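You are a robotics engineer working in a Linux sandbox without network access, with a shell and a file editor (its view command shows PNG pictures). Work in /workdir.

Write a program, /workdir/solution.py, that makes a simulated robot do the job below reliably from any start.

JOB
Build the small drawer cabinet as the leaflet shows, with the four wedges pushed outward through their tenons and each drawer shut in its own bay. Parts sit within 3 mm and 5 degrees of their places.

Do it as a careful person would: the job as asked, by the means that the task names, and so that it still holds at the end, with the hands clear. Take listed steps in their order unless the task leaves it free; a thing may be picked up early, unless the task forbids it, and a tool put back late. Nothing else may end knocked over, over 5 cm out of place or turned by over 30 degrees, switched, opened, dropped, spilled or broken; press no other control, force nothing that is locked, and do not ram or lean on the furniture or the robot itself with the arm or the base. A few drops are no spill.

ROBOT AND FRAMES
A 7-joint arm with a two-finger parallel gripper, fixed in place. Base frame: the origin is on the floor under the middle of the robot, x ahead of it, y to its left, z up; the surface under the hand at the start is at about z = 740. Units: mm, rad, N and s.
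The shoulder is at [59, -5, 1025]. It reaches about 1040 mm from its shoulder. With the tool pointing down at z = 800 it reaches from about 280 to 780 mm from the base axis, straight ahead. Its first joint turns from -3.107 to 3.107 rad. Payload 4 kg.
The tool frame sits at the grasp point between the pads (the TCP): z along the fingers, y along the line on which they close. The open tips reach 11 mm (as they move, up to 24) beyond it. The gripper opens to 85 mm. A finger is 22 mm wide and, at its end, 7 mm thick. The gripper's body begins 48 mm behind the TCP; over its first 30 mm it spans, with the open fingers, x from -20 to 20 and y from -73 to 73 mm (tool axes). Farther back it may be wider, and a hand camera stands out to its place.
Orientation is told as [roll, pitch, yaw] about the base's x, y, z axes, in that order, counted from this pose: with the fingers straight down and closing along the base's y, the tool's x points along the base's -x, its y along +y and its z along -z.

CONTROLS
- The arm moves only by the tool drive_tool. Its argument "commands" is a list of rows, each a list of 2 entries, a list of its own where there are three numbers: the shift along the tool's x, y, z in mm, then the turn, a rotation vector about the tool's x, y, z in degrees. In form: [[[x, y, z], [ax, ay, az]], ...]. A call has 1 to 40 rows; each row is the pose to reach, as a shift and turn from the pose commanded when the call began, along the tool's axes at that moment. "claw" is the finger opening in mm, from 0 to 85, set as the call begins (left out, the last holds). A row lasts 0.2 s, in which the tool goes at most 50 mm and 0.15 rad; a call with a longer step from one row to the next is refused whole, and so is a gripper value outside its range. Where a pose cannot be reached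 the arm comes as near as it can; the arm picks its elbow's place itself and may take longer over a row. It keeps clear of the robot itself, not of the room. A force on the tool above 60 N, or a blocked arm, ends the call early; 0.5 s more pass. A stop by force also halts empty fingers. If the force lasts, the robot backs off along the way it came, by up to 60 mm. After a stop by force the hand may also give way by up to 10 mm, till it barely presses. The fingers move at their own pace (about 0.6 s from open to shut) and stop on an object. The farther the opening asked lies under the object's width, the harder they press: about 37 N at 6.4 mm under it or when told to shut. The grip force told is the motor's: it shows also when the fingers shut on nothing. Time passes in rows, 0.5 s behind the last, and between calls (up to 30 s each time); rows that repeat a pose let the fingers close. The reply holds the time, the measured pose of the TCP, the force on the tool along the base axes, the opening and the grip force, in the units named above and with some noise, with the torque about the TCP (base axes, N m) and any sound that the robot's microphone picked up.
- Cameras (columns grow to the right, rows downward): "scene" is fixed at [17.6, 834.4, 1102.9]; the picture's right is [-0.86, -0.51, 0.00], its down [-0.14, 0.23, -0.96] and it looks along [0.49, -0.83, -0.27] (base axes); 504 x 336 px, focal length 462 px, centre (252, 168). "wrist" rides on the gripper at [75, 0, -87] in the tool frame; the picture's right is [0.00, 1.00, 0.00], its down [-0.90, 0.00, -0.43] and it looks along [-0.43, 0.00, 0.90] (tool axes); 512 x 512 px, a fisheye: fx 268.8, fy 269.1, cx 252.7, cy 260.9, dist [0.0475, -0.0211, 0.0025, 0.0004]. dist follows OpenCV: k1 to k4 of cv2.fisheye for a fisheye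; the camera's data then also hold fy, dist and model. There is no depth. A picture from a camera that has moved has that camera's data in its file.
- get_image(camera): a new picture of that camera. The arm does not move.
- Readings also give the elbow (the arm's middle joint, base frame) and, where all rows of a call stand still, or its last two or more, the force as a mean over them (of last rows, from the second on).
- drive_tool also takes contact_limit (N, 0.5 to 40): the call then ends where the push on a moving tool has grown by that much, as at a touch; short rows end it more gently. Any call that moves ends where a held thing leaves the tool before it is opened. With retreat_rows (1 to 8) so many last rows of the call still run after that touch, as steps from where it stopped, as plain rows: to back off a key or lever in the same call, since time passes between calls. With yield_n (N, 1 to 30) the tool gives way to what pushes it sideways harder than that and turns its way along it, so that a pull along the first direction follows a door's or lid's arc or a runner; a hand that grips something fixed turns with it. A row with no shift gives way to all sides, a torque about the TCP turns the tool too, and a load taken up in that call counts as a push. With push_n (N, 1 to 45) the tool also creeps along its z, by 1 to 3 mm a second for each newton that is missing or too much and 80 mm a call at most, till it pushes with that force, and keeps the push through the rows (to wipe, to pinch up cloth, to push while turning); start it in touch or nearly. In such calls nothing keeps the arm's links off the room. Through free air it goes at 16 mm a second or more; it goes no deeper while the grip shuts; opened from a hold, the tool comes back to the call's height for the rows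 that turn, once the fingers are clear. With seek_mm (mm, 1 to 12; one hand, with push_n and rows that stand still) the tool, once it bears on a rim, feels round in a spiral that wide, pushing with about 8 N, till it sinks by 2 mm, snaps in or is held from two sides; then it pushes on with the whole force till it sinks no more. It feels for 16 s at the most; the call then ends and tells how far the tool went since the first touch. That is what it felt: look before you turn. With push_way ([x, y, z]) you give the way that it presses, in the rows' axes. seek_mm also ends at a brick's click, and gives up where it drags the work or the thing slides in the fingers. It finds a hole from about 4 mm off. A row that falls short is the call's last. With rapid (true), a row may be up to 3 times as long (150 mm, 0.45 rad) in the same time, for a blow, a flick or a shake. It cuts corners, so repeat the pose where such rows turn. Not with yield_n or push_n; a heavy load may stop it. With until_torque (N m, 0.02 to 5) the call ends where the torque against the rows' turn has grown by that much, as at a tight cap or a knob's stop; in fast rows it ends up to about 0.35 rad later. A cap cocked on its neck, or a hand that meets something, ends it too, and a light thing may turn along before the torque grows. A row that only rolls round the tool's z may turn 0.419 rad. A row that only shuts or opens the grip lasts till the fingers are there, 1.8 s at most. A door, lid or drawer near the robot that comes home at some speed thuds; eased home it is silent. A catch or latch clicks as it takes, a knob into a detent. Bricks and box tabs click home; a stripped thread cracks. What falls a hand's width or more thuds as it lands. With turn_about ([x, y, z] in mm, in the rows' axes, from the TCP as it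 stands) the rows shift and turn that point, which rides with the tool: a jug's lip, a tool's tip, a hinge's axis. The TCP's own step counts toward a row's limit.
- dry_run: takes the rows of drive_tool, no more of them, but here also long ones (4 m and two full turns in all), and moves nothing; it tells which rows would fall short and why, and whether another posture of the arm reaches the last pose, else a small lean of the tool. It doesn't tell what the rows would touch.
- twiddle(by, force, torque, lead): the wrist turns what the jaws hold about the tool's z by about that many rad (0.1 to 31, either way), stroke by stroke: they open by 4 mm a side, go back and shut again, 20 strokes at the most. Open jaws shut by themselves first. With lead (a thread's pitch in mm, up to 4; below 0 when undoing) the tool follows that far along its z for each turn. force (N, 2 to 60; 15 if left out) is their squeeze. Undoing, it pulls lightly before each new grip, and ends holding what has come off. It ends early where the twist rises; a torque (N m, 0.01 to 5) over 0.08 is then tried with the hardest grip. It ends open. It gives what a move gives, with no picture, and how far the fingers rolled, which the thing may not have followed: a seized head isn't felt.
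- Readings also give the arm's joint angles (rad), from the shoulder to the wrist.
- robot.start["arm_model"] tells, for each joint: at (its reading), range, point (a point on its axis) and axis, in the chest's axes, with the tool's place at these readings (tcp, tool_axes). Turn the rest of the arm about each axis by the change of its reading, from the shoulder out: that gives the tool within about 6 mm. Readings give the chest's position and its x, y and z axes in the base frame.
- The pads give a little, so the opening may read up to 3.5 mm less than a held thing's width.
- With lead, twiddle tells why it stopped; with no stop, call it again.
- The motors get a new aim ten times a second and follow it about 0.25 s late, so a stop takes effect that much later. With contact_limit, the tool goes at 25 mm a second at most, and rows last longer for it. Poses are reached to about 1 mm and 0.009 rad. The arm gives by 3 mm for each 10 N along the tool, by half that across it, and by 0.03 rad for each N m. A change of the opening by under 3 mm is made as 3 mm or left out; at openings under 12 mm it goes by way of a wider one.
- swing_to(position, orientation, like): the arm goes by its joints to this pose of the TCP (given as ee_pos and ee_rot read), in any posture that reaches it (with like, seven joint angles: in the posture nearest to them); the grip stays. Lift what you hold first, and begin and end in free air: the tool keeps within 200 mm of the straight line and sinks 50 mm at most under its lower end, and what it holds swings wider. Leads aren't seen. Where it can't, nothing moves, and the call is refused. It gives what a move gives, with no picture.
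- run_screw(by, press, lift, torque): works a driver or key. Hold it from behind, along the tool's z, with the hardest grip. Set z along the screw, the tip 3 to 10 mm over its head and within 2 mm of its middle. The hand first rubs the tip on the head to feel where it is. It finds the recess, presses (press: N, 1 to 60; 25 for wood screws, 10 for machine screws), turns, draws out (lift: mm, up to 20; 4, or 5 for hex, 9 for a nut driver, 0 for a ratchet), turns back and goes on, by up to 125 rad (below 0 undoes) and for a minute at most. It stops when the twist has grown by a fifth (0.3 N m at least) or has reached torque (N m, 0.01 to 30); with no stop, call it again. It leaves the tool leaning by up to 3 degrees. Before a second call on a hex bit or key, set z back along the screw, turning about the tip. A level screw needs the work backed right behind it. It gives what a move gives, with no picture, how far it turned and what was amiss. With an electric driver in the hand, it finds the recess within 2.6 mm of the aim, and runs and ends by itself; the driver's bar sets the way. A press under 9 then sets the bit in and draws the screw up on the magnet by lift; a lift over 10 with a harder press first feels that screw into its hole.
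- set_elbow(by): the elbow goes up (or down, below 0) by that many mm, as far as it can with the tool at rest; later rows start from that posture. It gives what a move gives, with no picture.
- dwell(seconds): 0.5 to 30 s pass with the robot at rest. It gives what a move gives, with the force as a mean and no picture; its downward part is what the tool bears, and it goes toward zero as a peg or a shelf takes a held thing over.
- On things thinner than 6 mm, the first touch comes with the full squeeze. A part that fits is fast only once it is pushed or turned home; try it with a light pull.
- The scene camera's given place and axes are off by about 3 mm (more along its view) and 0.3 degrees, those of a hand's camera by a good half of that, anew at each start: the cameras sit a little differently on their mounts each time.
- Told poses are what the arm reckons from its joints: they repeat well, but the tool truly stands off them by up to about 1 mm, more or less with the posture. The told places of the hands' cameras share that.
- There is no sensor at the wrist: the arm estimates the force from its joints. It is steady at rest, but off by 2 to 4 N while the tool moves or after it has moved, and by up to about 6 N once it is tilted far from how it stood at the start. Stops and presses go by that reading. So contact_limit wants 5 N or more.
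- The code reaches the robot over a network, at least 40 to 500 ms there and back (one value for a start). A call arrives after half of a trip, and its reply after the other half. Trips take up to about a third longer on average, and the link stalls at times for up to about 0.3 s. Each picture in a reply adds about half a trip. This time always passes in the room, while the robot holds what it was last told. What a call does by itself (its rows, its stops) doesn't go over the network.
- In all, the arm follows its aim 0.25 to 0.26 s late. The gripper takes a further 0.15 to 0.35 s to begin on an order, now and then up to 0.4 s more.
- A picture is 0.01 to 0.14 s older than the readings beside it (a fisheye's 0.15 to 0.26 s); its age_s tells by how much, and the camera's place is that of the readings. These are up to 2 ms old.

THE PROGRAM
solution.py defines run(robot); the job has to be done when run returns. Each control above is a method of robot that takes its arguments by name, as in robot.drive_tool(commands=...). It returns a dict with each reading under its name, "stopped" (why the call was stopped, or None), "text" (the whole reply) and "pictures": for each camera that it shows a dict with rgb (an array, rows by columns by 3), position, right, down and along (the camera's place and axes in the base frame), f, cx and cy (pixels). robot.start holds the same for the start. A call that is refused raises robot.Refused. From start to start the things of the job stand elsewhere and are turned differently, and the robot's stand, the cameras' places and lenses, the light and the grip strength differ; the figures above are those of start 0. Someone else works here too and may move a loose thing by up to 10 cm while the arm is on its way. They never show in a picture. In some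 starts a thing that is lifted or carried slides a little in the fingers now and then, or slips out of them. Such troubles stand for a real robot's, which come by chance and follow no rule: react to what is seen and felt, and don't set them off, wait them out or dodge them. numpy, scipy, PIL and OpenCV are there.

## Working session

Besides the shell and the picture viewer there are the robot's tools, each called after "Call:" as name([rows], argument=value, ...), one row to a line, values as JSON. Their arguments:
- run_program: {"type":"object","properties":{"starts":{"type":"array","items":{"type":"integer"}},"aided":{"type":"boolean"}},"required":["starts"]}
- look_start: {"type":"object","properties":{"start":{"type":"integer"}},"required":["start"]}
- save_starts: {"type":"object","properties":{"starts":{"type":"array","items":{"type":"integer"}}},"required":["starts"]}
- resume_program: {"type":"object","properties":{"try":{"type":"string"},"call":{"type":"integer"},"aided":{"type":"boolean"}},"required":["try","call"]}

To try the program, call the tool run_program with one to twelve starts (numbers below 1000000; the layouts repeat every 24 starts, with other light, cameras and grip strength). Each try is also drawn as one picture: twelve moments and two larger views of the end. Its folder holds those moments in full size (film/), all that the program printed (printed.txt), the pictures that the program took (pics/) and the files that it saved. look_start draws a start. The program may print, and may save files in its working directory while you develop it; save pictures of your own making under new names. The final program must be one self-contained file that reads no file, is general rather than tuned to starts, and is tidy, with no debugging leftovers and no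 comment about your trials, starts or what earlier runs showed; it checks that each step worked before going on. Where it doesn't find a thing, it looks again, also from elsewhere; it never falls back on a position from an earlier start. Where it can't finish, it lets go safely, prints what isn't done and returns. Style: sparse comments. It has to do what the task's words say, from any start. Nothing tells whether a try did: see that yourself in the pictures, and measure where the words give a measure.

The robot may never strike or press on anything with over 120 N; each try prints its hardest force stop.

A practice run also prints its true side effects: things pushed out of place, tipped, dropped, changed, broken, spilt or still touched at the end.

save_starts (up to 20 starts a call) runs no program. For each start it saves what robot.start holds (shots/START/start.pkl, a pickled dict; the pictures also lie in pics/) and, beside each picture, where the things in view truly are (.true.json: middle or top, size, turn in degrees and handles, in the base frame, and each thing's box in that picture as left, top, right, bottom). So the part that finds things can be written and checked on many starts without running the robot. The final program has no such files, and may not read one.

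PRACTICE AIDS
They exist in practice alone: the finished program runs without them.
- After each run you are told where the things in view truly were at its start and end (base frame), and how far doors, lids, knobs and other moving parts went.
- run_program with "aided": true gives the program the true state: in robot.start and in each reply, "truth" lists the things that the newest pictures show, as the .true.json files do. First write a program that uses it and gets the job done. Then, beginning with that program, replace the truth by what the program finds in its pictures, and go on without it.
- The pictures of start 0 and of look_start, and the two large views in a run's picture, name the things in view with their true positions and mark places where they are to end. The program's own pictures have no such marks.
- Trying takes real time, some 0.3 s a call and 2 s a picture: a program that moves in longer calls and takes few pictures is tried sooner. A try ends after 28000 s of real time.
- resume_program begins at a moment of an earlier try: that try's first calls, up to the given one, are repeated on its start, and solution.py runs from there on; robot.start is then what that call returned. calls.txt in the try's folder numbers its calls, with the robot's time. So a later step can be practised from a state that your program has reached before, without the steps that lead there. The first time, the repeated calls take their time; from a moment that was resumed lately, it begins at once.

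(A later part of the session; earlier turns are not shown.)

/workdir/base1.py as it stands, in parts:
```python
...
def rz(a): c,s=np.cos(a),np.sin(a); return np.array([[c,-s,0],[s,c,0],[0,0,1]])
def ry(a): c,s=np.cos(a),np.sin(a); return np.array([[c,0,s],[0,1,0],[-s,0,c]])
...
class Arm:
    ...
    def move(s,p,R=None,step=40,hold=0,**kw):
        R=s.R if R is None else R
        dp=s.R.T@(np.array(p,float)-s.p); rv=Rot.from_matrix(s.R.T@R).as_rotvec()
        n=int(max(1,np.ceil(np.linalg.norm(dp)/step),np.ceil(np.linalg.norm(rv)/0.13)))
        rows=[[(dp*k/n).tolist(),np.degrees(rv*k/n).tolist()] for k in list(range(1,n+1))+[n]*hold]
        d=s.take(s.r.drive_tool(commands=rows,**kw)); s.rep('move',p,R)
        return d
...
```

View /workdir/tmp/a.png

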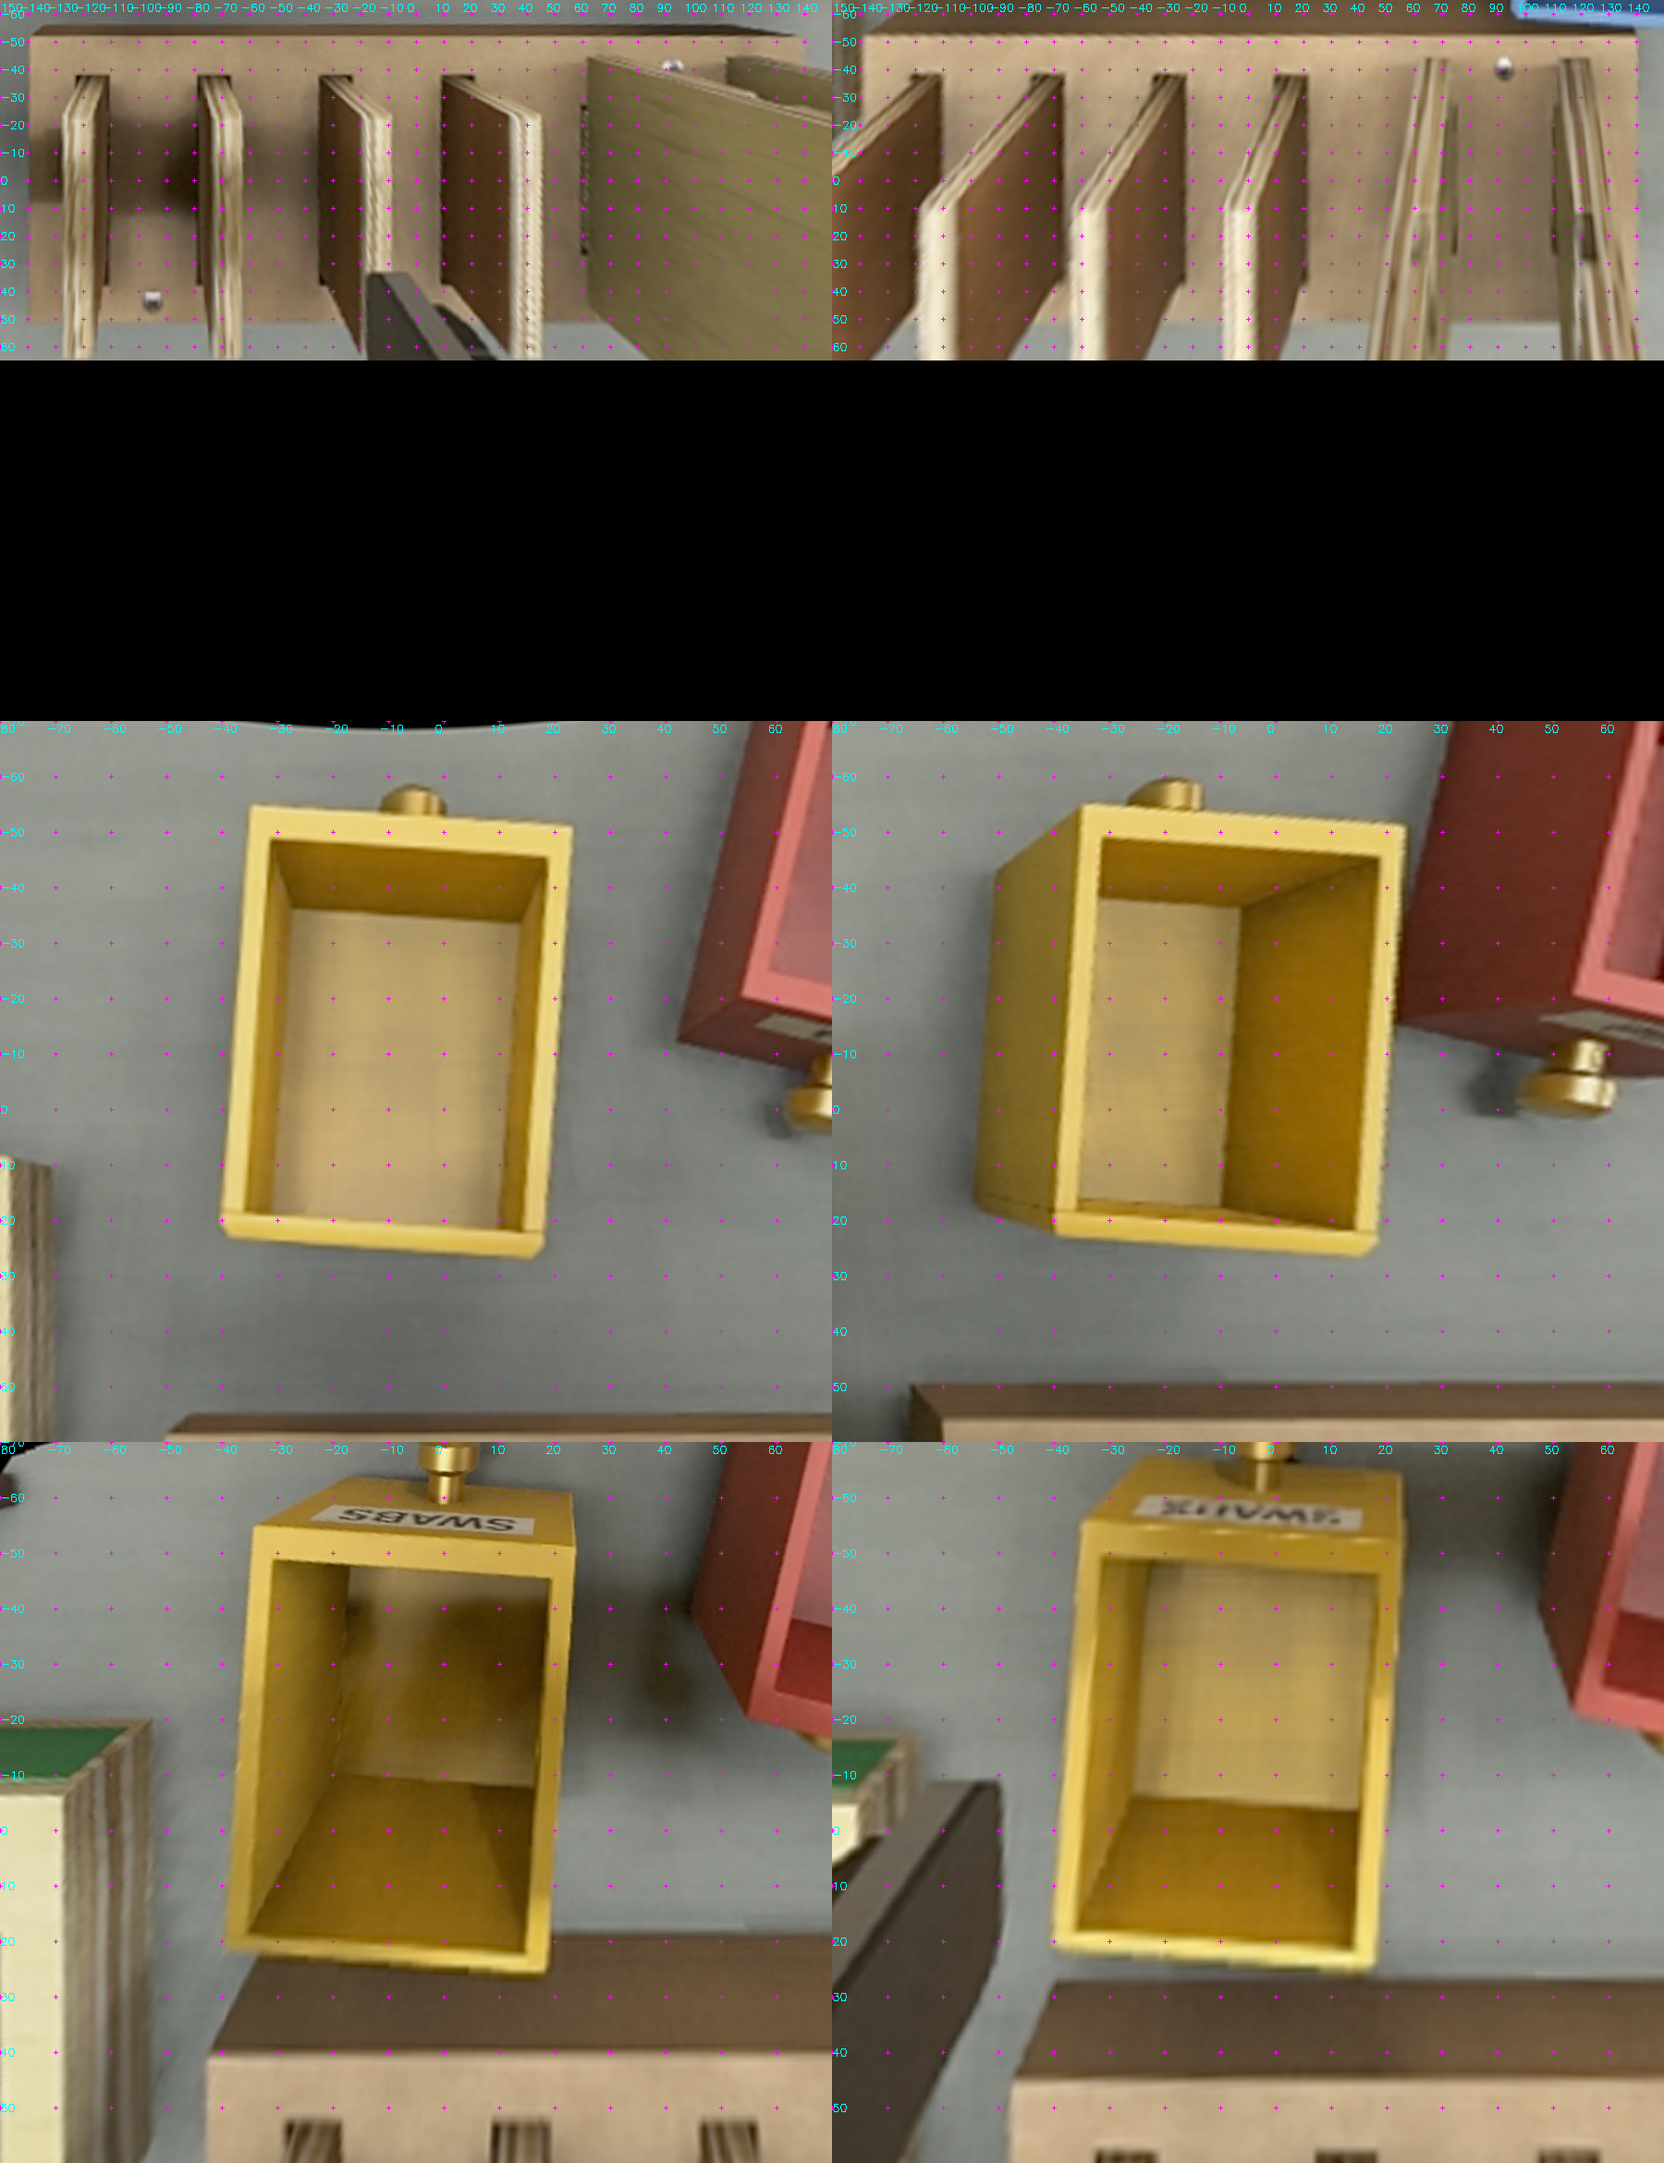

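```bash
cd /workdir; head -c 9000 runs/005_start0/printed.txt; ls runs/008_start0; tail -5 runs/008_start0/calls.txt | cut -c1-300
```

```text
move [ 670 -288  880] -> [ 643.4 -283.8  899.9] [0.004, 0.23, 0.002] None [-0.1, -0.2, 0.7] 2.8 []
move [ 670 -380  830] -> [ 643.8 -284.9  899.3] [0.004, 0.229, 0.002] None [1.5, -0.4, 0.9] 5.3 []
move [ 620 -288  820] -> [ 620.7 -288.5  819.4] [-0.004, -0.345, 0.004] None [-0.2, -1.0, 0.8] 10.0 []
move [ 560 -369  880] -> [ 559.2 -368.7  880.1] [-0.002, 0.255, -0.007] None [1.4, 1.5, -0.1] 13.3 []
move [ 570 -369  860] -> [ 570.  -368.9  860.7] [0.002, 0.267, 0.003] None [0.4, -0.2, 0.1] 14.4 []
move [ 560 -369  810] -> [ 559.6 -370.   810.4] [-0.002, 0.169, 0.002] None [1.9, 0.6, 0.3] 17.8 []
move [ 520 -369  880] -> [ 520.1 -368.3  879.8] [0.002, 0.002, -0.004] None [-0.4, -0.2, -0.3] 20.7 []
move [ 440 -470  790] -> [ 441.  -470.5  789.8] [0.0, 0.002, 0.009] None [0.5, -0.8, 1.2] 22.2 []
move [ 433 -410  790] -> [ 432.9 -409.4  791.4] [-0.004, -0.523, 1.567] None [0.2, 0.1, 0.0] 27.0 []
move [ 548 -490  790] -> [ 434.1 -396.8  791.6] [-0.004, -0.527, 1.565] stopped in row 1: the arm was blocked (forearm on something outside); the commanded pose is now the measured one [0.1, -0.1, 0.2] 30.3 []
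move [ 440 -160  790] -> [ 439.3 -159.6  790.6] [0.002, -0.173, 1.571] None [0.1, -0.1, 0.5] 33.9 []
move [ 500 -100  950] -> [ 500.5 -101.2  950.1] [0.0, -0.001, 0.002] None [-0.1, -1.4, 0.6] 38.7 []
move [530 -30 900] -> [530.2 -29.3 899.3] [0.0, 0.087, -0.002] None [0.2, -1.1, -0.5] 40.0 []
move [ 530 -130  810] -> [ 529.7 -130.1  810.5] [0.004, 0.085, 0.0] None [-0.4, -0.5, 0.5] 43.8 []
move [530 -30 810] -> [529.5 -30.6 809.8] [-0.002, 0.093, -0.002] None [0.4, -1.2, 0.2] 47.4 []
move [530  70 830] -> [530.2  70.6 829.8] [0.0, 0.083, -0.004] None [0.2, -1.2, 1.0] 50.2 []
move [440 -30 800] -> [450.1 -18.6 803.1] [-0.003, -0.527, 0.005] None [-0.4, -0.8, -0.4] 55.2 []
move [400  10 790] -> [400.5  10.4 790.2] [0.002, -0.177, 0.002] None [0.7, -1.0, 0.9] 58.6 []
move [480 100 900] -> [480.   99.4 899.9] [0.0, -0.005, -0.002] None [-0.8, -1.0, -0.7] 62.0 []
move [560 170 860] -> [560.2 170.  858.7] [-0.004, 0.002, -0.002] None [-0.4, -1.1, 0.1] 63.5 []
move [490 200 840] -> [489.9 200.6 842.2] [0.005, -0.611, 0.0] None [-0.1, -1.8, -0.8] 67.3 []
move [470 357 930] -> [469.8 355.8 929.2] [0.0, -0.78, -0.002] None [0.3, -0.7, -1.7] 71.4 []
move [ 470  357 1000] -> [469.6 357.9 998.9] [0.002, -0.789, -0.002] None [-0.8, -1.4, -0.5] 74.8 []
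move [ 500  357 1020] -> [ 500.1  357.  1020.6] [0.003, 0.002, 0.007] None [0.3, -1.5, -0.5] 78.4 []
move [ 600  357 1000] -> [ 588.9  355.9 1002.1] [0.0, 0.155, 0.002] None [0.6, -0.8, 0.4] 81.9 []
move [ 574  250 1020] -> [ 573.   250.  1020.9] [-0.002, -0.349, 1.567] None [0.4, 0.7, -0.1] 87.1 []
move [574 250 960] -> [574.8 249.8 959.7] [-0.008, -0.869, 1.576] None [0.4, 1.4, 0.2] 90.6 []
move [574 270 900] -> [573.  270.2 900. ] [0.011, -0.874, 1.564] None [0.6, 0.5, 1.1] 93.2 []
move [ 574  200 1050] -> [ 573.9  199.7 1050.1] [-0.005, -0.002, 1.565] None [0.9, -1.3, -0.2] 96.8 []
move [ 520  200 1050] -> [ 519.8  200.3 1050.4] [-0.001, 0.0, 0.006] None [1.6, -1.9, 0.2] 100.1 []
move [ 520  300 1050] -> [ 520.3  300.1 1050.8] [-0.009, 0.002, -1.396] None [-0.3, -1.4, 0.9] 103.8 []
move [ 574  500 1050] -> [ 544.3  391.6 1049.5] [-0.005, -0.16, -1.475] None [1.3, -1.1, 0.2] 105.6 []
move [574 470 960] -> [ 544.6  391.3 1050.3] [-0.005, -0.16, -1.475] None [0.5, -0.8, 0.5] 106.5 []
move [640 450 940] -> [ 544.6  391.3 1050.2] [-0.005, -0.16, -1.475] None [0.5, -0.8, 0.5] 108.9 []
move [ 520  450 1050] -> [ 520.3  450.8 1050. ] [-0.005, -0.002, -1.4] None [0.2, -1.8, 0.1] 111.8 []
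move [ 450  300 1050] -> [ 450.   299.5 1048.5] [0.002, -0.005, 0.002] None [0.8, -1.2, -0.3] 114.8 []
move [420 200 850] -> [419.5 199.5 850.9] [-0.004, 0.0, 0.0] None [0.1, 0.1, 1.4] 116.9 []
move [350 130 810] -> [363.9 143.9 818.5] [0.0, -0.412, -0.002] None [0.8, 0.1, 0.2] 121.1 []
move [ 450  100 1050] -> [ 448.5  100.  1050.5] [0.003, -0.003, -0.002] None [0.1, -2.6, 0.3] 126.5 []
move [600 -30 960] -> [600.8 -30.  959.3] [0.002, -0.347, 0.002] None [-0.1, -2.0, 0.3] 128.4 []
move [ 647 -150  960] -> [ 647.5 -148.9  960.6] [-0.003, -0.349, 1.569] None [-0.5, -1.2, 0.8] 133.2 []
calls.txt
film
film.png
pics
printed.txt
solution.py
70 143.5 s get_image
71 155.3 s swing_to
72 155.5 s get_image
73 159.2 s swing_to
74 159.5 s get_image
```

```bash
cd /workdir; cut -c1-260 runs/007_start0/printed.txt | head -70
```

```text
like [-0.22  0.38 -0.    1.54 -0.    1.23  0.22]
swing [ 500 -100 1000] err [ 0.1 -0.2  0.4] [ 0.06  0.17 -0.21] None [0.0, -1.4, 0.0] 8.3 [-0.25  0.38 -0.03  1.53  0.01  1.23  0.21]
clock: 8.3
ee_pos: [500.1, -100.2, 1000.4]
ee_rot: [-0.001, -0.003, 3.138]
force: [0.0, -1.4, 0.0]
torque: [0.0, -0.01, 0.08]
finger_gap: 85.3
grasp_force: 0.2
joint angles: [-0.25, 0.382, -0.03, 1.531, 0.01, 1.232, 0.213]
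elbow: [210.0, -43.8, 1415.1]
chest position: [0.2, 0.1, 1024.9]
chest axes: [[1.0, 0.0, 0.0], [0.0, 1.0, 0.0], [0.0, 0.0, 1.0]]
move [ 500 -100 1000] err [-0.1  0.6 -0.4] [-0.29 -0.12  0.32] None [0.0, -1.1, 0.1] 9.3 [-0.24  0.38 -0.03  1.54  0.02  1.22  0.21]
move [ 500 -100 1000] err [-0.1 -0.4 -0.4] [ 0.11  0.17 -0.21] None [-0.3, -1.4, 1.3] 10.2 [-0.25  0.38 -0.03  1.53  0.01  1.23  0.21]
move [ 500 -100 1000] err [ 0.3 -0.3  0.8] [ 0.4  -0.29  0.32] None [-0.1, -1.3, 2.0] 11.1 [-0.26  0.38 -0.03  1.54  0.01  1.23  0.23]
move [ 500 -100 1000] err [-0.1 -0.1 -0.9] [-0.29  0.   -0.15] None [0.5, -0.9, 0.6] 12.1 [-0.24  0.38 -0.03  1.54  0.02  1.22  0.21]
move [ 500 -100 1000] err [-0.4  0.1  0.8] [ 0.12  0.23 -0.21] None [1.4, -0.7, 0.5] 12.9 [-0.25  0.38 -0.03  1.53  0.01  1.23  0.21]
dwell [ 500 -100 1000] err [-0.2  0.1  0.5] [ 0.12  0.23 -0.21] None [1.1, 0.0, -0.2] 14.7 [-0.25  0.38 -0.03  1.53  0.01  1.23  0.21]
step [ 500 -100  995] err [ 0.1 -0.1  0.8] [ 0.12  0.23 -0.21] None [0.4, -0.6, 0.1] 15.6 [-0.25  0.39 -0.03  1.54  0.01  1.22  0.21]
step [ 500 -100  990] err [-0.6  1.   0.3] [ 0.12  0.29 -0.21] None [0.0, -1.1, 0.7] 16.5 [-0.25  0.39 -0.03  1.55  0.01  1.2   0.21]
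step [ 500 -100  985] err [0.  0.4 0.2] [ 0.12  0.23 -0.21] None [0.5, -1.1, 0.7] 17.4 [-0.25  0.39 -0.03  1.56  0.01  1.19  0.21]
step [ 500 -100  980] err [-0.3  0.3  0.6] [ 0.12  0.29 -0.21] None [0.4, -1.6, 0.1] 18.3 [-0.25  0.4  -0.03  1.57  0.01  1.18  0.21]
step [ 500 -100  975] err [0.1 0.1 0.4] [ 0.12  0.23 -0.21] None [0.8, -1.1, 1.3] 19.2 [-0.25  0.4  -0.03  1.58  0.01  1.16  0.21]
step [ 500 -100  970] err [-0.2  0.4  0.4] [ 0.12  0.29 -0.21] None [-0.4, -0.1, 0.3] 20.2 [-0.25  0.41 -0.03  1.59  0.01  1.15  0.21]
step [ 500.3 -100.   970. ] err [-0.3  0.3  0.6] [ 0.12  0.23 -0.21] None [-0.2, -0.1, 0.3] 21.1 [-0.25  0.41 -0.03  1.59  0.01  1.15  0.21]
step [ 500.6 -100.   970. ] err [-0.6  0.3  0.6] [ 0.12  0.23 -0.21] None [-0.3, 0.0, 0.3] 22.1 [-0.25  0.41 -0.03  1.59  0.01  1.15  0.21]
step [ 500.9 -100.   970. ] err [0.3 1.  0.6] [ 0.12  0.23 -0.21] None [-0.1, -2.1, 0.7] 23.0 [-0.25  0.41 -0.03  1.59  0.01  1.15  0.21]
step [ 501.2 -100.   970. ] err [-0.1  0.9  0.5] [ 0.12  0.23 -0.21] None [-0.1, -2.1, 0.8] 23.9 [-0.25  0.41 -0.03  1.59  0.01  1.15  0.21]
step [ 501.5 -100.   970. ] err [-0.3  0.9  0.6] [ 0.12  0.23 -0.21] None [0.0, -2.0, 0.7] 24.8 [-0.25  0.41 -0.03  1.59  0.01  1.15  0.21]
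step [ 501.8 -100.   970. ] err [-0.5 -0.3  0.5] [ 0.12  0.23 -0.21] None [0.8, -1.2, 0.1] 25.7 [-0.25  0.41 -0.03  1.59  0.01  1.15  0.21]
{'stopped': None, 'text': 'would fall short: row 1 (row 1: joint 4 at its end (1 is at the shoulder); short by 259.0 mm and 0.0 rad; no clear posture reaches the last pose from here)', 'would fall short': 'row 1 (row 1: joint 4 at its end (1 is at the shoulder
claw 30 30.4 0.0 27.7
like [ 0.57  0.79 -0.    0.76 -0.    1.59 -0.57]
swing [ 574  332 1020] err [0.1 0.3 0. ] [ 0.17  0.23 -0.21] None [-1.2, -1.9, 1.3] 31.0 [ 0.57  0.79  0.    0.76 -0.    1.59 -0.57]
move [574 332 990] err [ 0.1 -0.7  0.4] [-0.17 -0.    0.32] None [1.1, -1.4, 0.0] 32.0 [ 0.57  0.79  0.    0.85  0.    1.5  -0.57]
move [574 332 935] err [-0.5  0.2  0.3] [-0.12 -0.29 -0.32] None [0.9, -1.4, 1.1] 33.1 [ 0.57  0.81  0.    0.99  0.    1.34 -0.58]
move [574 332 935] err [ 0.2  0.1 -1.1] [0.29 0.   0.21] None [-0.5, -0.3, 0.7] 34.0 [ 0.57  0.81 -0.01  0.99 -0.    1.34 -0.56]
claw 0 12.0 36.6 35.9
move [574 332 975] err [0.6 0.5 0.5] [0.17 0.29 0.21] None [-0.1, -1.2, -2.1] 37.9 [ 0.57  0.8  -0.    0.88 -0.    1.46 -0.56]
move [ 540  332 1090] err [-0.7  0.7 -1.6] [-0.4   0.23 -0.32] None [0.7, -1.4, -0.2] 39.2 [ 0.61  0.71  0.    0.68  0.    1.75 -0.61]
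like [ 1.41  0.85 -0.    0.35 -0.    1.94 -0.88]
swing [ 155.  603. 1105.] err [-0.3  0.1  0.5] [ 0.12 -0.2   0.  ] None [0.4, -2.1, -1.0] 42.1 [ 1.4   0.85 -0.07  0.35  0.06  1.94 -0.89]
PIC side a
like [ 1.41  0.85 -0.    0.35 -0.    1.94 -0.  ]
swing [ 155.  603. 1105.] err [ 0.3  0.2 -0.1] [-0.15 -0.21 -0.21] None [0.7, -1.7, -0.4] 45.8 [ 1.41  0.86 -0.02  0.34  0.02  1.94 -0.01]
PIC side b
like [ 1.41  0.85 -0.    0.35 -0.    1.94  0.69]
swing [ 155.  603. 1105.] err [0.  0.4 0. ] [ 0.02 -0.26  0.01] None [0.8, -1.6, -1.5] 49.0 [ 1.41  0.85 -0.03  0.35  0.03  1.94  0.69]
PIC side c
like [ 1.41  0.85 -0.    0.35 -0.    1.94  2.26]
swing [ 155.  603. 1105.] err [ 0.   0.5 -0.1] [ 0.    0.   -0.09] None [0.5, -0.8, -0.8] 54.8 [ 1.4   0.86 -0.06  0.34  0.05  1.94  2.25]
PIC side d
like [ 0.57  0.79  0.    0.65 -0.    1.7  -0.57]
swing [ 574  332 1050] err [-2.3  3.7  1.7] [2.12 0.41 0.26] None [-1.3, 5.3, 0.2] 64.2 [ 0.57  0.78  0.03  0.67 -0.05  1.68 -0.55]
move [574 332 975] err [ 2.7 -0.4  4.3] [ 1.2  -0.63  0.03] None [0.4, 7.2, 3.7] 65.3 [ 0.56  0.78 -0.01  0.91 -0.01  1.44 -0.56]
move [574 332 975] err [0.7 0.5 1.1] [-0.23 -0.63 -0.09] None [1.2, 6.7, 5.4] 66.2 [ 0.57  0.79  0.    0.9   0.01  1.45 -0.58]
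move [574 332 935] err [-1.   2.2  9.7] [ 2.52 -0.11  0.09] stopped in row 2: the force on the tool changed by as much as was asked; the commanded pose now lies on the row's line, as far along as the tool got [-0.2, 5.1, 2.1] 68.9 [ 0.55  0.79 -0.02  1.   -0.0
claw 30 29.6 0.3 70.5
move [ 574  332 1020] err [ 0.2 -1.6 -4.9] [-2.29  0.4  -0.08] None [0.7, -0.7, -0.3] 71.7 [ 0.59  0.81  0.01  0.73  0.02  1.63 -0.58]
like [ 0.28  0.56 -0.    1.17 -0.    1.41 -0.28]
swing [ 574  148 1020] err [ 0.4 -0.1  0. ] [0.   0.   0.09] None [0.9, -0.5, 0.8] 73.8 [ 0.28  0.56  0.    1.17 -0.    1.41 -0.27]
move [574 148 850] err [-0.4  0.1  0.2] [-0.11  0.11  0.21] None [1.0, -0.7, 0.2] 75.5 [ 0.28  0.72  0.    1.46  0.    0.96 -0.28]
move [574 148 805] err [0.3 0.2 0.1] [ 0.11 -0.17 -0.21] None [0.1, -0.7, 0.8] 76.7 [ 0.28  0.79  0.    1.5  -0.    0.85 -0.28]
claw 0 8.8 36.5 78.7
move [574 148 850] err [-0.1  0.2 -0.5] [-0.11  0.11 -0.21] None [1.3, 0.0, -0.8] 80.7 [ 0.28  0.72  0.    1.46  0.    0.96 -0.28]
move [ 500  148 1050] err [-0.4 -0.7  0.3] [ 0.   -0.11  0.32] None [-0.5, -1.8, 0.1] 82.8 [ 0.32  0.37 -0.01  1.38  0.    1.39 -0.32]
like None
Traceback (most recent call last):
```

```bash
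cd /workdir; cat base1.py > solution.py; cat >> solution.py <<'E'
import time
def tool(psi,tau): return rz(np.radians(psi))@np.diag([1.,-1,-1])@ry(np.radians(tau))
def run(robot):
    a=Arm(robot); print('wall',time.time())
    az0=np.degrees(np.arctan2(a.p[1],a.p[0]-60))
    print('q',a.q)
    a.move([a.p[0],a.p[1],1080])
    psi=np.degrees(np.arctan2(a.R[1,0],a.R[0,0]))
    sgn=np.sign(a.q[6])
    rel=(psi-az0)%360 if sgn>0 else (psi-az0)%360-360
    print('rel',rel)
    p=a.p.copy()
    for k in (0.75,0.5,0.25,0):
        a.move(p,tool(az0+rel*k,0))
    def at(r,az,z): return np.array([60+r*np.cos(np.radians(az)),r*np.sin(np.radians(az)),z])
    base=0 if robot.start['ee_pos'][1]<-200 else 30
    a.move(at(450,base-15,1050),tool(base,0))
    p=at(450,base-15,1000 if base else 840)
    a.move(p)
    print('B')
    for t in (10,20,25,30,35,40,20,0): a.move(p,tool(base,t))
    print('C')
    for s in (60,120,150,160,170,180,190): a.move(p,tool(base+s,0))
    print('D')
    a.move(p,tool(base+165,0))
    for t in (-10,-20,-25,-30,-35,-20,0): a.move(p,tool(base+165,t))
    print('E')
    a.move(p,tool(base+90,0)); a.move(p,tool(base,0))
    for s in (-60,-120,-180): a.move(p,tool(base+s,0))
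    for t in (-10,-20,-25,-30,-35,-20,0): a.move(p,tool(base-180,t))
    t=time.time(); d=robot.dry_run(commands=[[[0,0,-100],[0,0,0]],[[0,0,-100],[0,0,-170]]]); print(d,time.time()-t)
    t=time.time(); d=robot.dry_run(commands=[[[0,0,-100],[0,0,0]],[[0,0,-100],[0,0,170]]]); print(d,time.time()-t)
    print('wall',time.time())
E
```

```text
(no output)
```

Call:
run_program(starts=[0,2,3,6], aided=true)

```text
start 0: the program ran to its end; ended at 61 s after 44 calls; force stops 0; side effects: none; picture: runs/009_start0/film.png
truly, at the start (base frame, mm): cabinet plinth middle [522.0, -30.0, 752.0], turned -90.0 degrees; left cabinet side middle [574.0, 382.0, 850.0], turned -90.0 degrees; right cabinet side middle [574.0, 332.0, 850.0], turned -90.0 degrees; white back panel middle [647.0, -30.0, 822.0], turned -90.0 degrees; brown divider middle [574.0, 280.0, 775.0], turned -90.0 degrees; brown divider middle [574.0, 236.0, 775.0], turned -90.0 degrees; brown divider middle [574.0, 192.0, 775.0], turned -90.0 degrees; brown divider middle [574.0, 148.0, 775.0], turned -90.0 degrees; lipped shelf middle [433.0, -275.0, 751.0], turned 92.0 degrees; lipped shelf middle [548.0, -369.0, 751.0], turned 88.0 degrees; crested top board middle [662.0, -288.0, 769.0], turned -91.0 degrees; dark wedge middle [410.0, 36.0, 748.0], turned 96.0 degrees; dark wedge middle [725.0, 121.0, 748.0], turned -51.0 degrees; dark wedge middle [395.0, -30.0, 748.0], turned 23.0 degrees; dark wedge middle [600.0, -9.0, 748.0], turned -88.0 degrees; blue drawer middle [474.0, 407.0, 760.0], turned 176.0 degrees
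truly, at the end (base frame, mm): cabinet plinth middle [499.0, -11.0, 752.0], turned -90.0 degrees; left cabinet side middle [574.0, 382.0, 850.0], turned -90.0 degrees; right cabinet side middle [574.0, 332.0, 850.0], turned -90.0 degrees; white back panel middle [647.0, -30.0, 822.0], turned -90.0 degrees; brown divider middle [574.0, 280.0, 775.0], turned -90.0 degrees; brown divider middle [574.0, 236.0, 775.0], turned -90.0 degrees; brown divider middle [574.0, 192.0, 775.0], turned -90.0 degrees; brown divider middle [574.0, 148.0, 775.0], turned -90.0 degrees; lipped shelf middle [433.0, -275.0, 751.0], turned 92.0 degrees; lipped shelf middle [548.0, -369.0, 751.0], turned 88.0 degrees; crested top board middle [662.0, -288.0, 769.0], turned -91.0 degrees; dark wedge middle [410.0, 36.0, 748.0], turned 96.0 degrees; dark wedge middle [725.0, 121.0, 748.0], turned -51.0 degrees; dark wedge middle [395.0, -30.0, 748.0], turned 23.0 degrees; dark wedge middle [600.0, -9.0, 748.0], turned -88.0 degrees; blue drawer middle [474.0, 407.0, 760.0], turned 176.0 degrees
 2 (row 1: joint 6, 7 at its end (1 is at the shoulder); short by 10.0 mm and 0.0 rad; another posture of the arm reaches the last pose)', 'truth': [{'name': 'cabinet plinth', 'centre': [499.0, -11.0, 752.0], 'size': [250.0, 110.0, 24.0], 'yaw': -90.0, 'tilt': 0, 'foot_top_z': [740.0, 764.0]}, {'name': 'left cabinet side', 'centre': [574.0, 382.0, 850.0], 'size': [12.0, 90.0, 203.0], 'yaw': -90.0, 'tilt': 0, 'foot_top_z': [749.0, 952.0]}, {'name': 'right cabinet side', 'centre': [574.0, 332.0, 850.0], 'size': [12.0, 90.0, 203.0], 'yaw': -90.0, 'tilt': 0, 'foot_top_z': [749.0, 952.0]}, {'name': 'white back panel', 'centre': [647.0, -30.0, 822.0], 'size': [207.0, 6.0, 151.0], 'yaw': -90.0, 'tilt': 0, 'foot_top_z':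 [746.0, 897.0]}, {'name': 'brown divider', 'centre': [574.0, 280.0, 775.0], 'size': [9.0, 72.0, 49.0], 'yaw': -90.0, 'tilt': 0, 'foot_top_z': [750.0, 799.0]}, {'name': 'brown divider', 'centre': [574.0, 236.0, 775.0], 'size': [9.0, 72.0, 49.0], 'yaw': -90.0, 'tilt': 0, 'foot_top_z': [750.0, 799.0]}, {'name': 'brown divider', 'centre': [574.0, 192.0, 775.0], 'size': [9.0, 72.0, 49.0], 'yaw': -90.0, 'tilt': 0, 'foot_top_z': [750.0, 799.0]}, {'name': 'brown divider', 'centre': [574.0, 148.0, 775.0], 'size': [9.0, 72.0, 49.0], 'yaw': -90.0, 'tilt': 0, 'foot_top_z': [750.0, 799.0]}, {'name': 'lipped shelf', 'centre': [433.0, -275.0, 751.0], 'size': [207.0, 78.0, 23.0], 'yaw': 92.0, 'tilt': 0, 'foot_top_z': [740.0, 763.0]}, {'name': 'lipped shelf', 'centre': [548.0, -369.0, 751.0], 'size': [207.0, 78.0, 23.0], 'yaw': 88.0, 'tilt': 0, 'foot_top_z': [740.0, 763.0]}, {'name': 'crested top board', 'centre': [662.0, -288.0, 769.0], 'size': [250.0, 110.0, 58.0], 'yaw': -91.0, 'tilt': 0, 'foot_top_z': [740.0, 798.0]}, {'name': 'dark wedge', 'centre': [410.0, 36.0, 748.0], 'size': [48.0, 10.0, 16.0], 'yaw': 96.0, 'tilt': 0, 'foot_top_z': [740.0, 756.0]}, {'name': 'dark wedge', 'centre': [725.0, 121.0, 748.0], 'size': [48.0, 10.0, 16.0], 'yaw': -51.0, 'tilt': 0, 'foot_top_z': [740.0, 756.0]}, {'name': 'dark wedge', 'centre': [395.0, -30.0, 748.0], 'size': [48.0, 10.0, 16.0], 'yaw': 23.0, 'tilt': 0, 'foot_top_z': [740.0, 756.0]}, {'name': 'dark wedge', 'centre': [600.0, -9.0, 748.0], 'size': [48.0, 10.0, 16.0], 'yaw': -88.0, 'tilt': 0, 'foot_top_z': [740.0, 756.0]}, {'name': 'blue drawer', 'centre': [474.0, 407.0, 760.0], 'size': [58.0, 94.0, 40.0], 'yaw': 176.0, 'tilt': 0, 'foot_top_z': [740.0, 780.0]}], 'pictures': {}} 0.4414048194885254
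wall 1798368469.7065668

start 2: the program ran to its end; ended at 64 s after 44 calls; force stops 0; side effects: none; picture: runs/009_start2/film.png
truly, at the start (base frame, mm): cabinet plinth middle [532.0, 277.0, 752.0], turned -45.0 degrees; left cabinet side middle [277.0, 605.0, 850.0], turned -45.0 degrees; right cabinet side middle [313.0, 570.0, 850.0], turned -45.0 degrees; white back panel middle [620.0, 366.0, 822.0], turned -45.0 degrees; brown divider middle [349.0, 533.0, 775.0], turned -45.0 degrees; brown divider middle [380.0, 502.0, 775.0], turned -45.0 degrees; brown divider middle [412.0, 471.0, 775.0], turned -45.0 degrees; brown divider middle [443.0, 440.0, 775.0], turned -45.0 degrees; lipped shelf middle [711.0, -64.0, 751.0], turned 127.0 degrees; lipped shelf middle [723.0, 97.0, 751.0], turned -45.0 degrees; crested top board middle [859.0, 125.0, 769.0], turned -45.0 degrees; dark wedge middle [575.0, 348.0, 748.0], turned 139.0 degrees; dark wedge middle [614.0, 67.0, 748.0], turned -20.0 degrees; dark wedge middle [428.0, 225.0, 748.0], turned -27.0 degrees; dark wedge middle [507.0, 120.0, 748.0], turned -35.0 degrees; blue drawer middle [166.0, 554.0, 760.0], turned -148.0 degrees
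truly, at the end (base frame, mm): cabinet plinth middle [532.0, 277.0, 752.0], turned -45.0 degrees; left cabinet side middle [277.0, 605.0, 850.0], turned -45.0 degrees; right cabinet side middle [313.0, 570.0, 850.0], turned -45.0 degrees; white back panel middle [620.0, 366.0, 822.0], turned -45.0 degrees; brown divider middle [349.0, 533.0, 775.0], turned -45.0 degrees; brown divider middle [380.0, 502.0, 775.0], turned -45.0 degrees; brown divider middle [412.0, 471.0, 775.0], turned -45.0 degrees; brown divider middle [443.0, 440.0, 775.0], turned -45.0 degrees; lipped shelf middle [711.0, -64.0, 751.0], turned 127.0 degrees; lipped shelf middle [723.0, 97.0, 751.0], turned -45.0 degrees; crested top board middle [859.0, 125.0, 769.0], turned -45.0 degrees; dark wedge middle [575.0, 348.0, 748.0], turned 139.0 degrees; dark wedge middle [614.0, 67.0, 748.0], turned -20.0 degrees; dark wedge middle [428.0, 225.0, 748.0], turned -27.0 degrees; dark wedge middle [507.0, 120.0, 748.0], turned -35.0 degrees; blue drawer middle [166.0, 554.0, 760.0], turned -148.0 degrees
(row 2: joint 6, 7 at its end (1 is at the shoulder); short by 1.0 mm and 1.902 rad; another posture of the arm reaches the last pose)', 'truth': [{'name': 'cabinet plinth', 'centre': [532.0, 277.0, 752.0], 'size': [250.0, 110.0, 24.0], 'yaw': -45.0, 'tilt': 0, 'foot_top_z': [740.0, 764.0]}, {'name': 'left cabinet side', 'centre': [277.0, 605.0, 850.0], 'size': [12.0, 90.0, 203.0], 'yaw': -45.0, 'tilt': 0, 'foot_top_z': [749.0, 952.0]}, {'name': 'right cabinet side', 'centre': [313.0, 570.0, 850.0], 'size': [12.0, 90.0, 203.0], 'yaw': -45.0, 'tilt': 0, 'foot_top_z': [749.0, 952.0]}, {'name': 'white back panel', 'centre': [620.0, 366.0, 822.0], 'size': [207.0, 6.0, 151.0], 'yaw': -45.0, 'tilt': 0, 'foot_top_z':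 [746.0, 897.0]}, {'name': 'brown divider', 'centre': [349.0, 533.0, 775.0], 'size': [9.0, 72.0, 49.0], 'yaw': -45.0, 'tilt': 0, 'foot_top_z': [750.0, 799.0]}, {'name': 'brown divider', 'centre': [380.0, 502.0, 775.0], 'size': [9.0, 72.0, 49.0], 'yaw': -45.0, 'tilt': 0, 'foot_top_z': [750.0, 799.0]}, {'name': 'brown divider', 'centre': [412.0, 471.0, 775.0], 'size': [9.0, 72.0, 49.0], 'yaw': -45.0, 'tilt': 0, 'foot_top_z': [750.0, 799.0]}, {'name': 'brown divider', 'centre': [443.0, 440.0, 775.0], 'size': [9.0, 72.0, 49.0], 'yaw': -45.0, 'tilt': 0, 'foot_top_z': [750.0, 799.0]}, {'name': 'lipped shelf', 'centre': [711.0, -64.0, 751.0], 'size': [207.0, 78.0, 23.0], 'yaw': 127.0, 'tilt': 0, 'foot_top_z': [740.0, 763.0]}, {'name': 'lipped shelf', 'centre': [723.0, 97.0, 751.0], 'size': [207.0, 78.0, 23.0], 'yaw': -45.0, 'tilt': 0, 'foot_top_z': [740.0, 763.0]}, {'name': 'crested top board', 'centre': [859.0, 125.0, 769.0], 'size': [250.0, 110.0, 58.0], 'yaw': -45.0, 'tilt': 0, 'foot_top_z': [740.0, 798.0]}, {'name': 'dark wedge', 'centre': [575.0, 348.0, 748.0], 'size': [48.0, 10.0, 16.0], 'yaw': 139.0, 'tilt': 0, 'foot_top_z': [740.0, 756.0]}, {'name': 'dark wedge', 'centre': [614.0, 67.0, 748.0], 'size': [48.0, 10.0, 16.0], 'yaw': -20.0, 'tilt': 0, 'foot_top_z': [740.0, 756.0]}, {'name': 'dark wedge', 'centre': [428.0, 225.0, 748.0], 'size': [48.0, 10.0, 16.0], 'yaw': -27.0, 'tilt': 0, 'foot_top_z': [740.0, 756.0]}, {'name': 'dark wedge', 'centre': [507.0, 120.0, 748.0], 'size': [48.0, 10.0, 16.0], 'yaw': -35.0, 'tilt': 0, 'foot_top_z': [740.0, 756.0]}, {'name': 'blue drawer', 'centre': [166.0, 554.0, 760.0], 'size': [58.0, 94.0, 40.0], 'yaw': -148.0, 'tilt': 0, 'foot_top_z': [740.0, 780.0]}], 'pictures': {}} 0.6795248985290527
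wall 1798368474.2278848

start 3: the program ran to its end; ended at 68 s after 44 calls; force stops 0; side effects: none; picture: runs/009_start3/film.png
truly, at the start (base frame, mm): cabinet plinth middle [583.0, 216.0, 752.0], turned -46.0 degrees; left cabinet side middle [312.0, 499.0, 850.0], turned -45.0 degrees; right cabinet side middle [348.0, 464.0, 850.0], turned -45.0 degrees; white back panel middle [655.0, 260.0, 822.0], turned -45.0 degrees; brown divider middle [385.0, 427.0, 775.0], turned -45.0 degrees; brown divider middle [416.0, 396.0, 775.0], turned -45.0 degrees; brown divider middle [447.0, 365.0, 775.0], turned -45.0 degrees; brown divider middle [478.0, 334.0, 775.0], turned -45.0 degrees; lipped shelf middle [758.0, -166.0, 751.0], turned 146.0 degrees; lipped shelf middle [794.0, -5.0, 751.0], turned -43.0 degrees; crested top board middle [917.0, 78.0, 769.0], turned -38.0 degrees; dark wedge middle [542.0, 83.0, 748.0], turned 149.0 degrees; dark wedge middle [473.0, 72.0, 748.0], turned -84.0 degrees; dark wedge middle [636.0, -69.0, 748.0], turned 147.0 degrees; blue drawer middle [204.0, 362.0, 760.0], turned 154.0 degrees; red drawer middle [301.0, 320.0, 760.0], turned -35.0 degrees
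truly, at the end (base frame, mm): cabinet plinth middle [583.0, 216.0, 752.0], turned -46.0 degrees; left cabinet side middle [312.0, 499.0, 850.0], turned -45.0 degrees; right cabinet side middle [348.0, 464.0, 850.0], turned -45.0 degrees; white back panel middle [655.0, 260.0, 822.0], turned -45.0 degrees; brown divider middle [385.0, 427.0, 775.0], turned -45.0 degrees; brown divider middle [416.0, 396.0, 775.0], turned -45.0 degrees; brown divider middle [447.0, 365.0, 775.0], turned -45.0 degrees; brown divider middle [478.0, 334.0, 775.0], turned -45.0 degrees; lipped shelf middle [758.0, -166.0, 751.0], turned 146.0 degrees; lipped shelf middle [794.0, -5.0, 751.0], turned -43.0 degrees; crested top board middle [917.0, 78.0, 769.0], turned -38.0 degrees; dark wedge middle [542.0, 83.0, 748.0], turned 149.0 degrees; dark wedge middle [473.0, 72.0, 748.0], turned -84.0 degrees; dark wedge middle [636.0, -69.0, 748.0], turned 147.0 degrees; blue drawer middle [204.0, 362.0, 760.0], turned 154.0 degrees; red drawer middle [301.0, 320.0, 760.0], turned -35.0 degrees
w 2 (row 2: joint 6, 7 at its end (1 is at the shoulder); short by 2.0 mm and 1.885 rad; another posture of the arm reaches the last pose)', 'truth': [{'name': 'cabinet plinth', 'centre': [583.0, 216.0, 752.0], 'size': [250.0, 110.0, 24.0], 'yaw': -46.0, 'tilt': 0, 'foot_top_z': [740.0, 764.0]}, {'name': 'left cabinet side', 'centre': [312.0, 499.0, 850.0], 'size': [12.0, 90.0, 203.0], 'yaw': -45.0, 'tilt': 0, 'foot_top_z': [749.0, 952.0]}, {'name': 'right cabinet side', 'centre': [348.0, 464.0, 850.0], 'size': [12.0, 90.0, 203.0], 'yaw': -45.0, 'tilt': 0, 'foot_top_z': [749.0, 952.0]}, {'name': 'white back panel', 'centre': [655.0, 260.0, 822.0], 'size': [207.0, 6.0, 151.0], 'yaw': -45.0, 'tilt': 0, 'foot_top_z':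 [746.0, 897.0]}, {'name': 'brown divider', 'centre': [385.0, 427.0, 775.0], 'size': [9.0, 72.0, 49.0], 'yaw': -45.0, 'tilt': 0, 'foot_top_z': [750.0, 799.0]}, {'name': 'brown divider', 'centre': [416.0, 396.0, 775.0], 'size': [9.0, 72.0, 49.0], 'yaw': -45.0, 'tilt': 0, 'foot_top_z': [750.0, 799.0]}, {'name': 'brown divider', 'centre': [447.0, 365.0, 775.0], 'size': [9.0, 72.0, 49.0], 'yaw': -45.0, 'tilt': 0, 'foot_top_z': [750.0, 799.0]}, {'name': 'brown divider', 'centre': [478.0, 334.0, 775.0], 'size': [9.0, 72.0, 49.0], 'yaw': -45.0, 'tilt': 0, 'foot_top_z': [750.0, 799.0]}, {'name': 'lipped shelf', 'centre': [758.0, -166.0, 751.0], 'size': [207.0, 78.0, 23.0], 'yaw': 146.0, 'tilt': 0, 'foot_top_z': [740.0, 763.0]}, {'name': 'lipped shelf', 'centre': [794.0, -5.0, 751.0], 'size': [207.0, 78.0, 23.0], 'yaw': -43.0, 'tilt': 0, 'foot_top_z': [740.0, 763.0]}, {'name': 'crested top board', 'centre': [917.0, 78.0, 769.0], 'size': [250.0, 110.0, 58.0], 'yaw': -38.0, 'tilt': 0, 'foot_top_z': [740.0, 798.0]}, {'name': 'dark wedge', 'centre': [542.0, 83.0, 748.0], 'size': [48.0, 10.0, 16.0], 'yaw': 149.0, 'tilt': 0, 'foot_top_z': [740.0, 756.0]}, {'name': 'dark wedge', 'centre': [473.0, 72.0, 748.0], 'size': [48.0, 10.0, 16.0], 'yaw': -84.0, 'tilt': 0, 'foot_top_z': [740.0, 756.0]}, {'name': 'dark wedge', 'centre': [636.0, -69.0, 748.0], 'size': [48.0, 10.0, 16.0], 'yaw': 147.0, 'tilt': 0, 'foot_top_z': [740.0, 756.0]}, {'name': 'blue drawer', 'centre': [204.0, 362.0, 760.0], 'size': [58.0, 94.0, 40.0], 'yaw': 154.0, 'tilt': 0, 'foot_top_z': [740.0, 780.0]}, {'name': 'red drawer', 'centre': [301.0, 320.0, 760.0], 'size': [58.0, 94.0, 40.0], 'yaw': -35.0, 'tilt': 0, 'foot_top_z': [740.0, 780.0]}], 'pictures': {}} 0.772407054901123
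wall 1798368477.574254

start 6: the program ran to its end; ended at 60 s after 44 calls; force stops 0; side effects: none; picture: runs/009_start6/film.png
truly, at the start (base frame, mm): cabinet plinth middle [551.0, 256.0, 752.0], turned -38.0 degrees; left cabinet side middle [277.0, 605.0, 850.0], turned -45.0 degrees; right cabinet side middle [313.0, 570.0, 850.0], turned -45.0 degrees; white back panel middle [620.0, 366.0, 822.0], turned -45.0 degrees; brown divider middle [349.0, 533.0, 775.0], turned -45.0 degrees; brown divider middle [380.0, 502.0, 775.0], turned -45.0 degrees; brown divider middle [412.0, 471.0, 775.0], turned -45.0 degrees; brown divider middle [443.0, 440.0, 775.0], turned -45.0 degrees; lipped shelf middle [651.0, -1.0, 751.0], turned -47.0 degrees; lipped shelf middle [784.0, 36.0, 751.0], turned -33.0 degrees; crested top board middle [890.0, 128.0, 769.0], turned 135.0 degrees; dark wedge middle [569.0, 515.0, 748.0], turned 108.0 degrees; dark wedge middle [514.0, 121.0, 748.0], turned -58.0 degrees; dark wedge middle [435.0, 210.0, 748.0], turned 128.0 degrees; blue drawer middle [155.0, 532.0, 760.0], turned -87.0 degrees; red drawer middle [286.0, 425.0, 760.0], turned -40.0 degrees
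truly, at the end (base frame, mm): cabinet plinth middle [551.0, 256.0, 752.0], turned -38.0 degrees; left cabinet side middle [277.0, 605.0, 850.0], turned -45.0 degrees; right cabinet side middle [313.0, 570.0, 850.0], turned -45.0 degrees; white back panel middle [620.0, 366.0, 822.0], turned -45.0 degrees; brown divider middle [349.0, 533.0, 775.0], turned -45.0 degrees; brown divider middle [380.0, 502.0, 775.0], turned -45.0 degrees; brown divider middle [412.0, 471.0, 775.0], turned -45.0 degrees; brown divider middle [443.0, 440.0, 775.0], turned -45.0 degrees; lipped shelf middle [651.0, -1.0, 751.0], turned -47.0 degrees; lipped shelf middle [784.0, 36.0, 751.0], turned -33.0 degrees; crested top board middle [890.0, 128.0, 769.0], turned 135.0 degrees; dark wedge middle [569.0, 515.0, 748.0], turned 108.0 degrees; dark wedge middle [514.0, 121.0, 748.0], turned -58.0 degrees; dark wedge middle [435.0, 210.0, 748.0], turned 128.0 degrees; blue drawer middle [155.0, 532.0, 760.0], turned -87.0 degrees; red drawer middle [286.0, 425.0, 760.0], turned -40.0 degrees
 (row 2: joint 6, 7 at its end (1 is at the shoulder); short by 1.0 mm and 1.902 rad; another posture of the arm reaches the last pose)', 'truth': [{'name': 'cabinet plinth', 'centre': [551.0, 256.0, 752.0], 'size': [250.0, 110.0, 24.0], 'yaw': -38.0, 'tilt': 0, 'foot_top_z': [740.0, 764.0]}, {'name': 'left cabinet side', 'centre': [277.0, 605.0, 850.0], 'size': [12.0, 90.0, 203.0], 'yaw': -45.0, 'tilt': 0, 'foot_top_z': [749.0, 952.0]}, {'name': 'right cabinet side', 'centre': [313.0, 570.0, 850.0], 'size': [12.0, 90.0, 203.0], 'yaw': -45.0, 'tilt': 0, 'foot_top_z': [749.0, 952.0]}, {'name': 'white back panel', 'centre': [620.0, 366.0, 822.0], 'size': [207.0, 6.0, 151.0], 'yaw': -45.0, 'tilt': 0, 'foot_top_z':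 [746.0, 897.0]}, {'name': 'brown divider', 'centre': [349.0, 533.0, 775.0], 'size': [9.0, 72.0, 49.0], 'yaw': -45.0, 'tilt': 0, 'foot_top_z': [750.0, 799.0]}, {'name': 'brown divider', 'centre': [380.0, 502.0, 775.0], 'size': [9.0, 72.0, 49.0], 'yaw': -45.0, 'tilt': 0, 'foot_top_z': [750.0, 799.0]}, {'name': 'brown divider', 'centre': [412.0, 471.0, 775.0], 'size': [9.0, 72.0, 49.0], 'yaw': -45.0, 'tilt': 0, 'foot_top_z': [750.0, 799.0]}, {'name': 'brown divider', 'centre': [443.0, 440.0, 775.0], 'size': [9.0, 72.0, 49.0], 'yaw': -45.0, 'tilt': 0, 'foot_top_z': [750.0, 799.0]}, {'name': 'lipped shelf', 'centre': [651.0, -1.0, 751.0], 'size': [207.0, 78.0, 23.0], 'yaw': -47.0, 'tilt': 0, 'foot_top_z': [740.0, 763.0]}, {'name': 'lipped shelf', 'centre': [784.0, 36.0, 751.0], 'size': [207.0, 78.0, 23.0], 'yaw': -33.0, 'tilt': 0, 'foot_top_z': [740.0, 763.0]}, {'name': 'crested top board', 'centre': [890.0, 128.0, 769.0], 'size': [250.0, 110.0, 58.0], 'yaw': 135.0, 'tilt': 0, 'foot_top_z': [740.0, 798.0]}, {'name': 'dark wedge', 'centre': [569.0, 515.0, 748.0], 'size': [48.0, 10.0, 16.0], 'yaw': 108.0, 'tilt': 0, 'foot_top_z': [740.0, 756.0]}, {'name': 'dark wedge', 'centre': [514.0, 121.0, 748.0], 'size': [48.0, 10.0, 16.0], 'yaw': -58.0, 'tilt': 0, 'foot_top_z': [740.0, 756.0]}, {'name': 'dark wedge', 'centre': [435.0, 210.0, 748.0], 'size': [48.0, 10.0, 16.0], 'yaw': 128.0, 'tilt': 0, 'foot_top_z': [740.0, 756.0]}, {'name': 'blue drawer', 'centre': [155.0, 532.0, 760.0], 'size': [58.0, 94.0, 40.0], 'yaw': -87.0, 'tilt': 0, 'foot_top_z': [740.0, 780.0]}, {'name': 'red drawer', 'centre': [286.0, 425.0, 760.0], 'size': [58.0, 94.0, 40.0], 'yaw': -40.0, 'tilt': 0, 'foot_top_z': [740.0, 780.0]}], 'pictures': {}} 0.6404283046722412
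wall 1798368472.8779638
```

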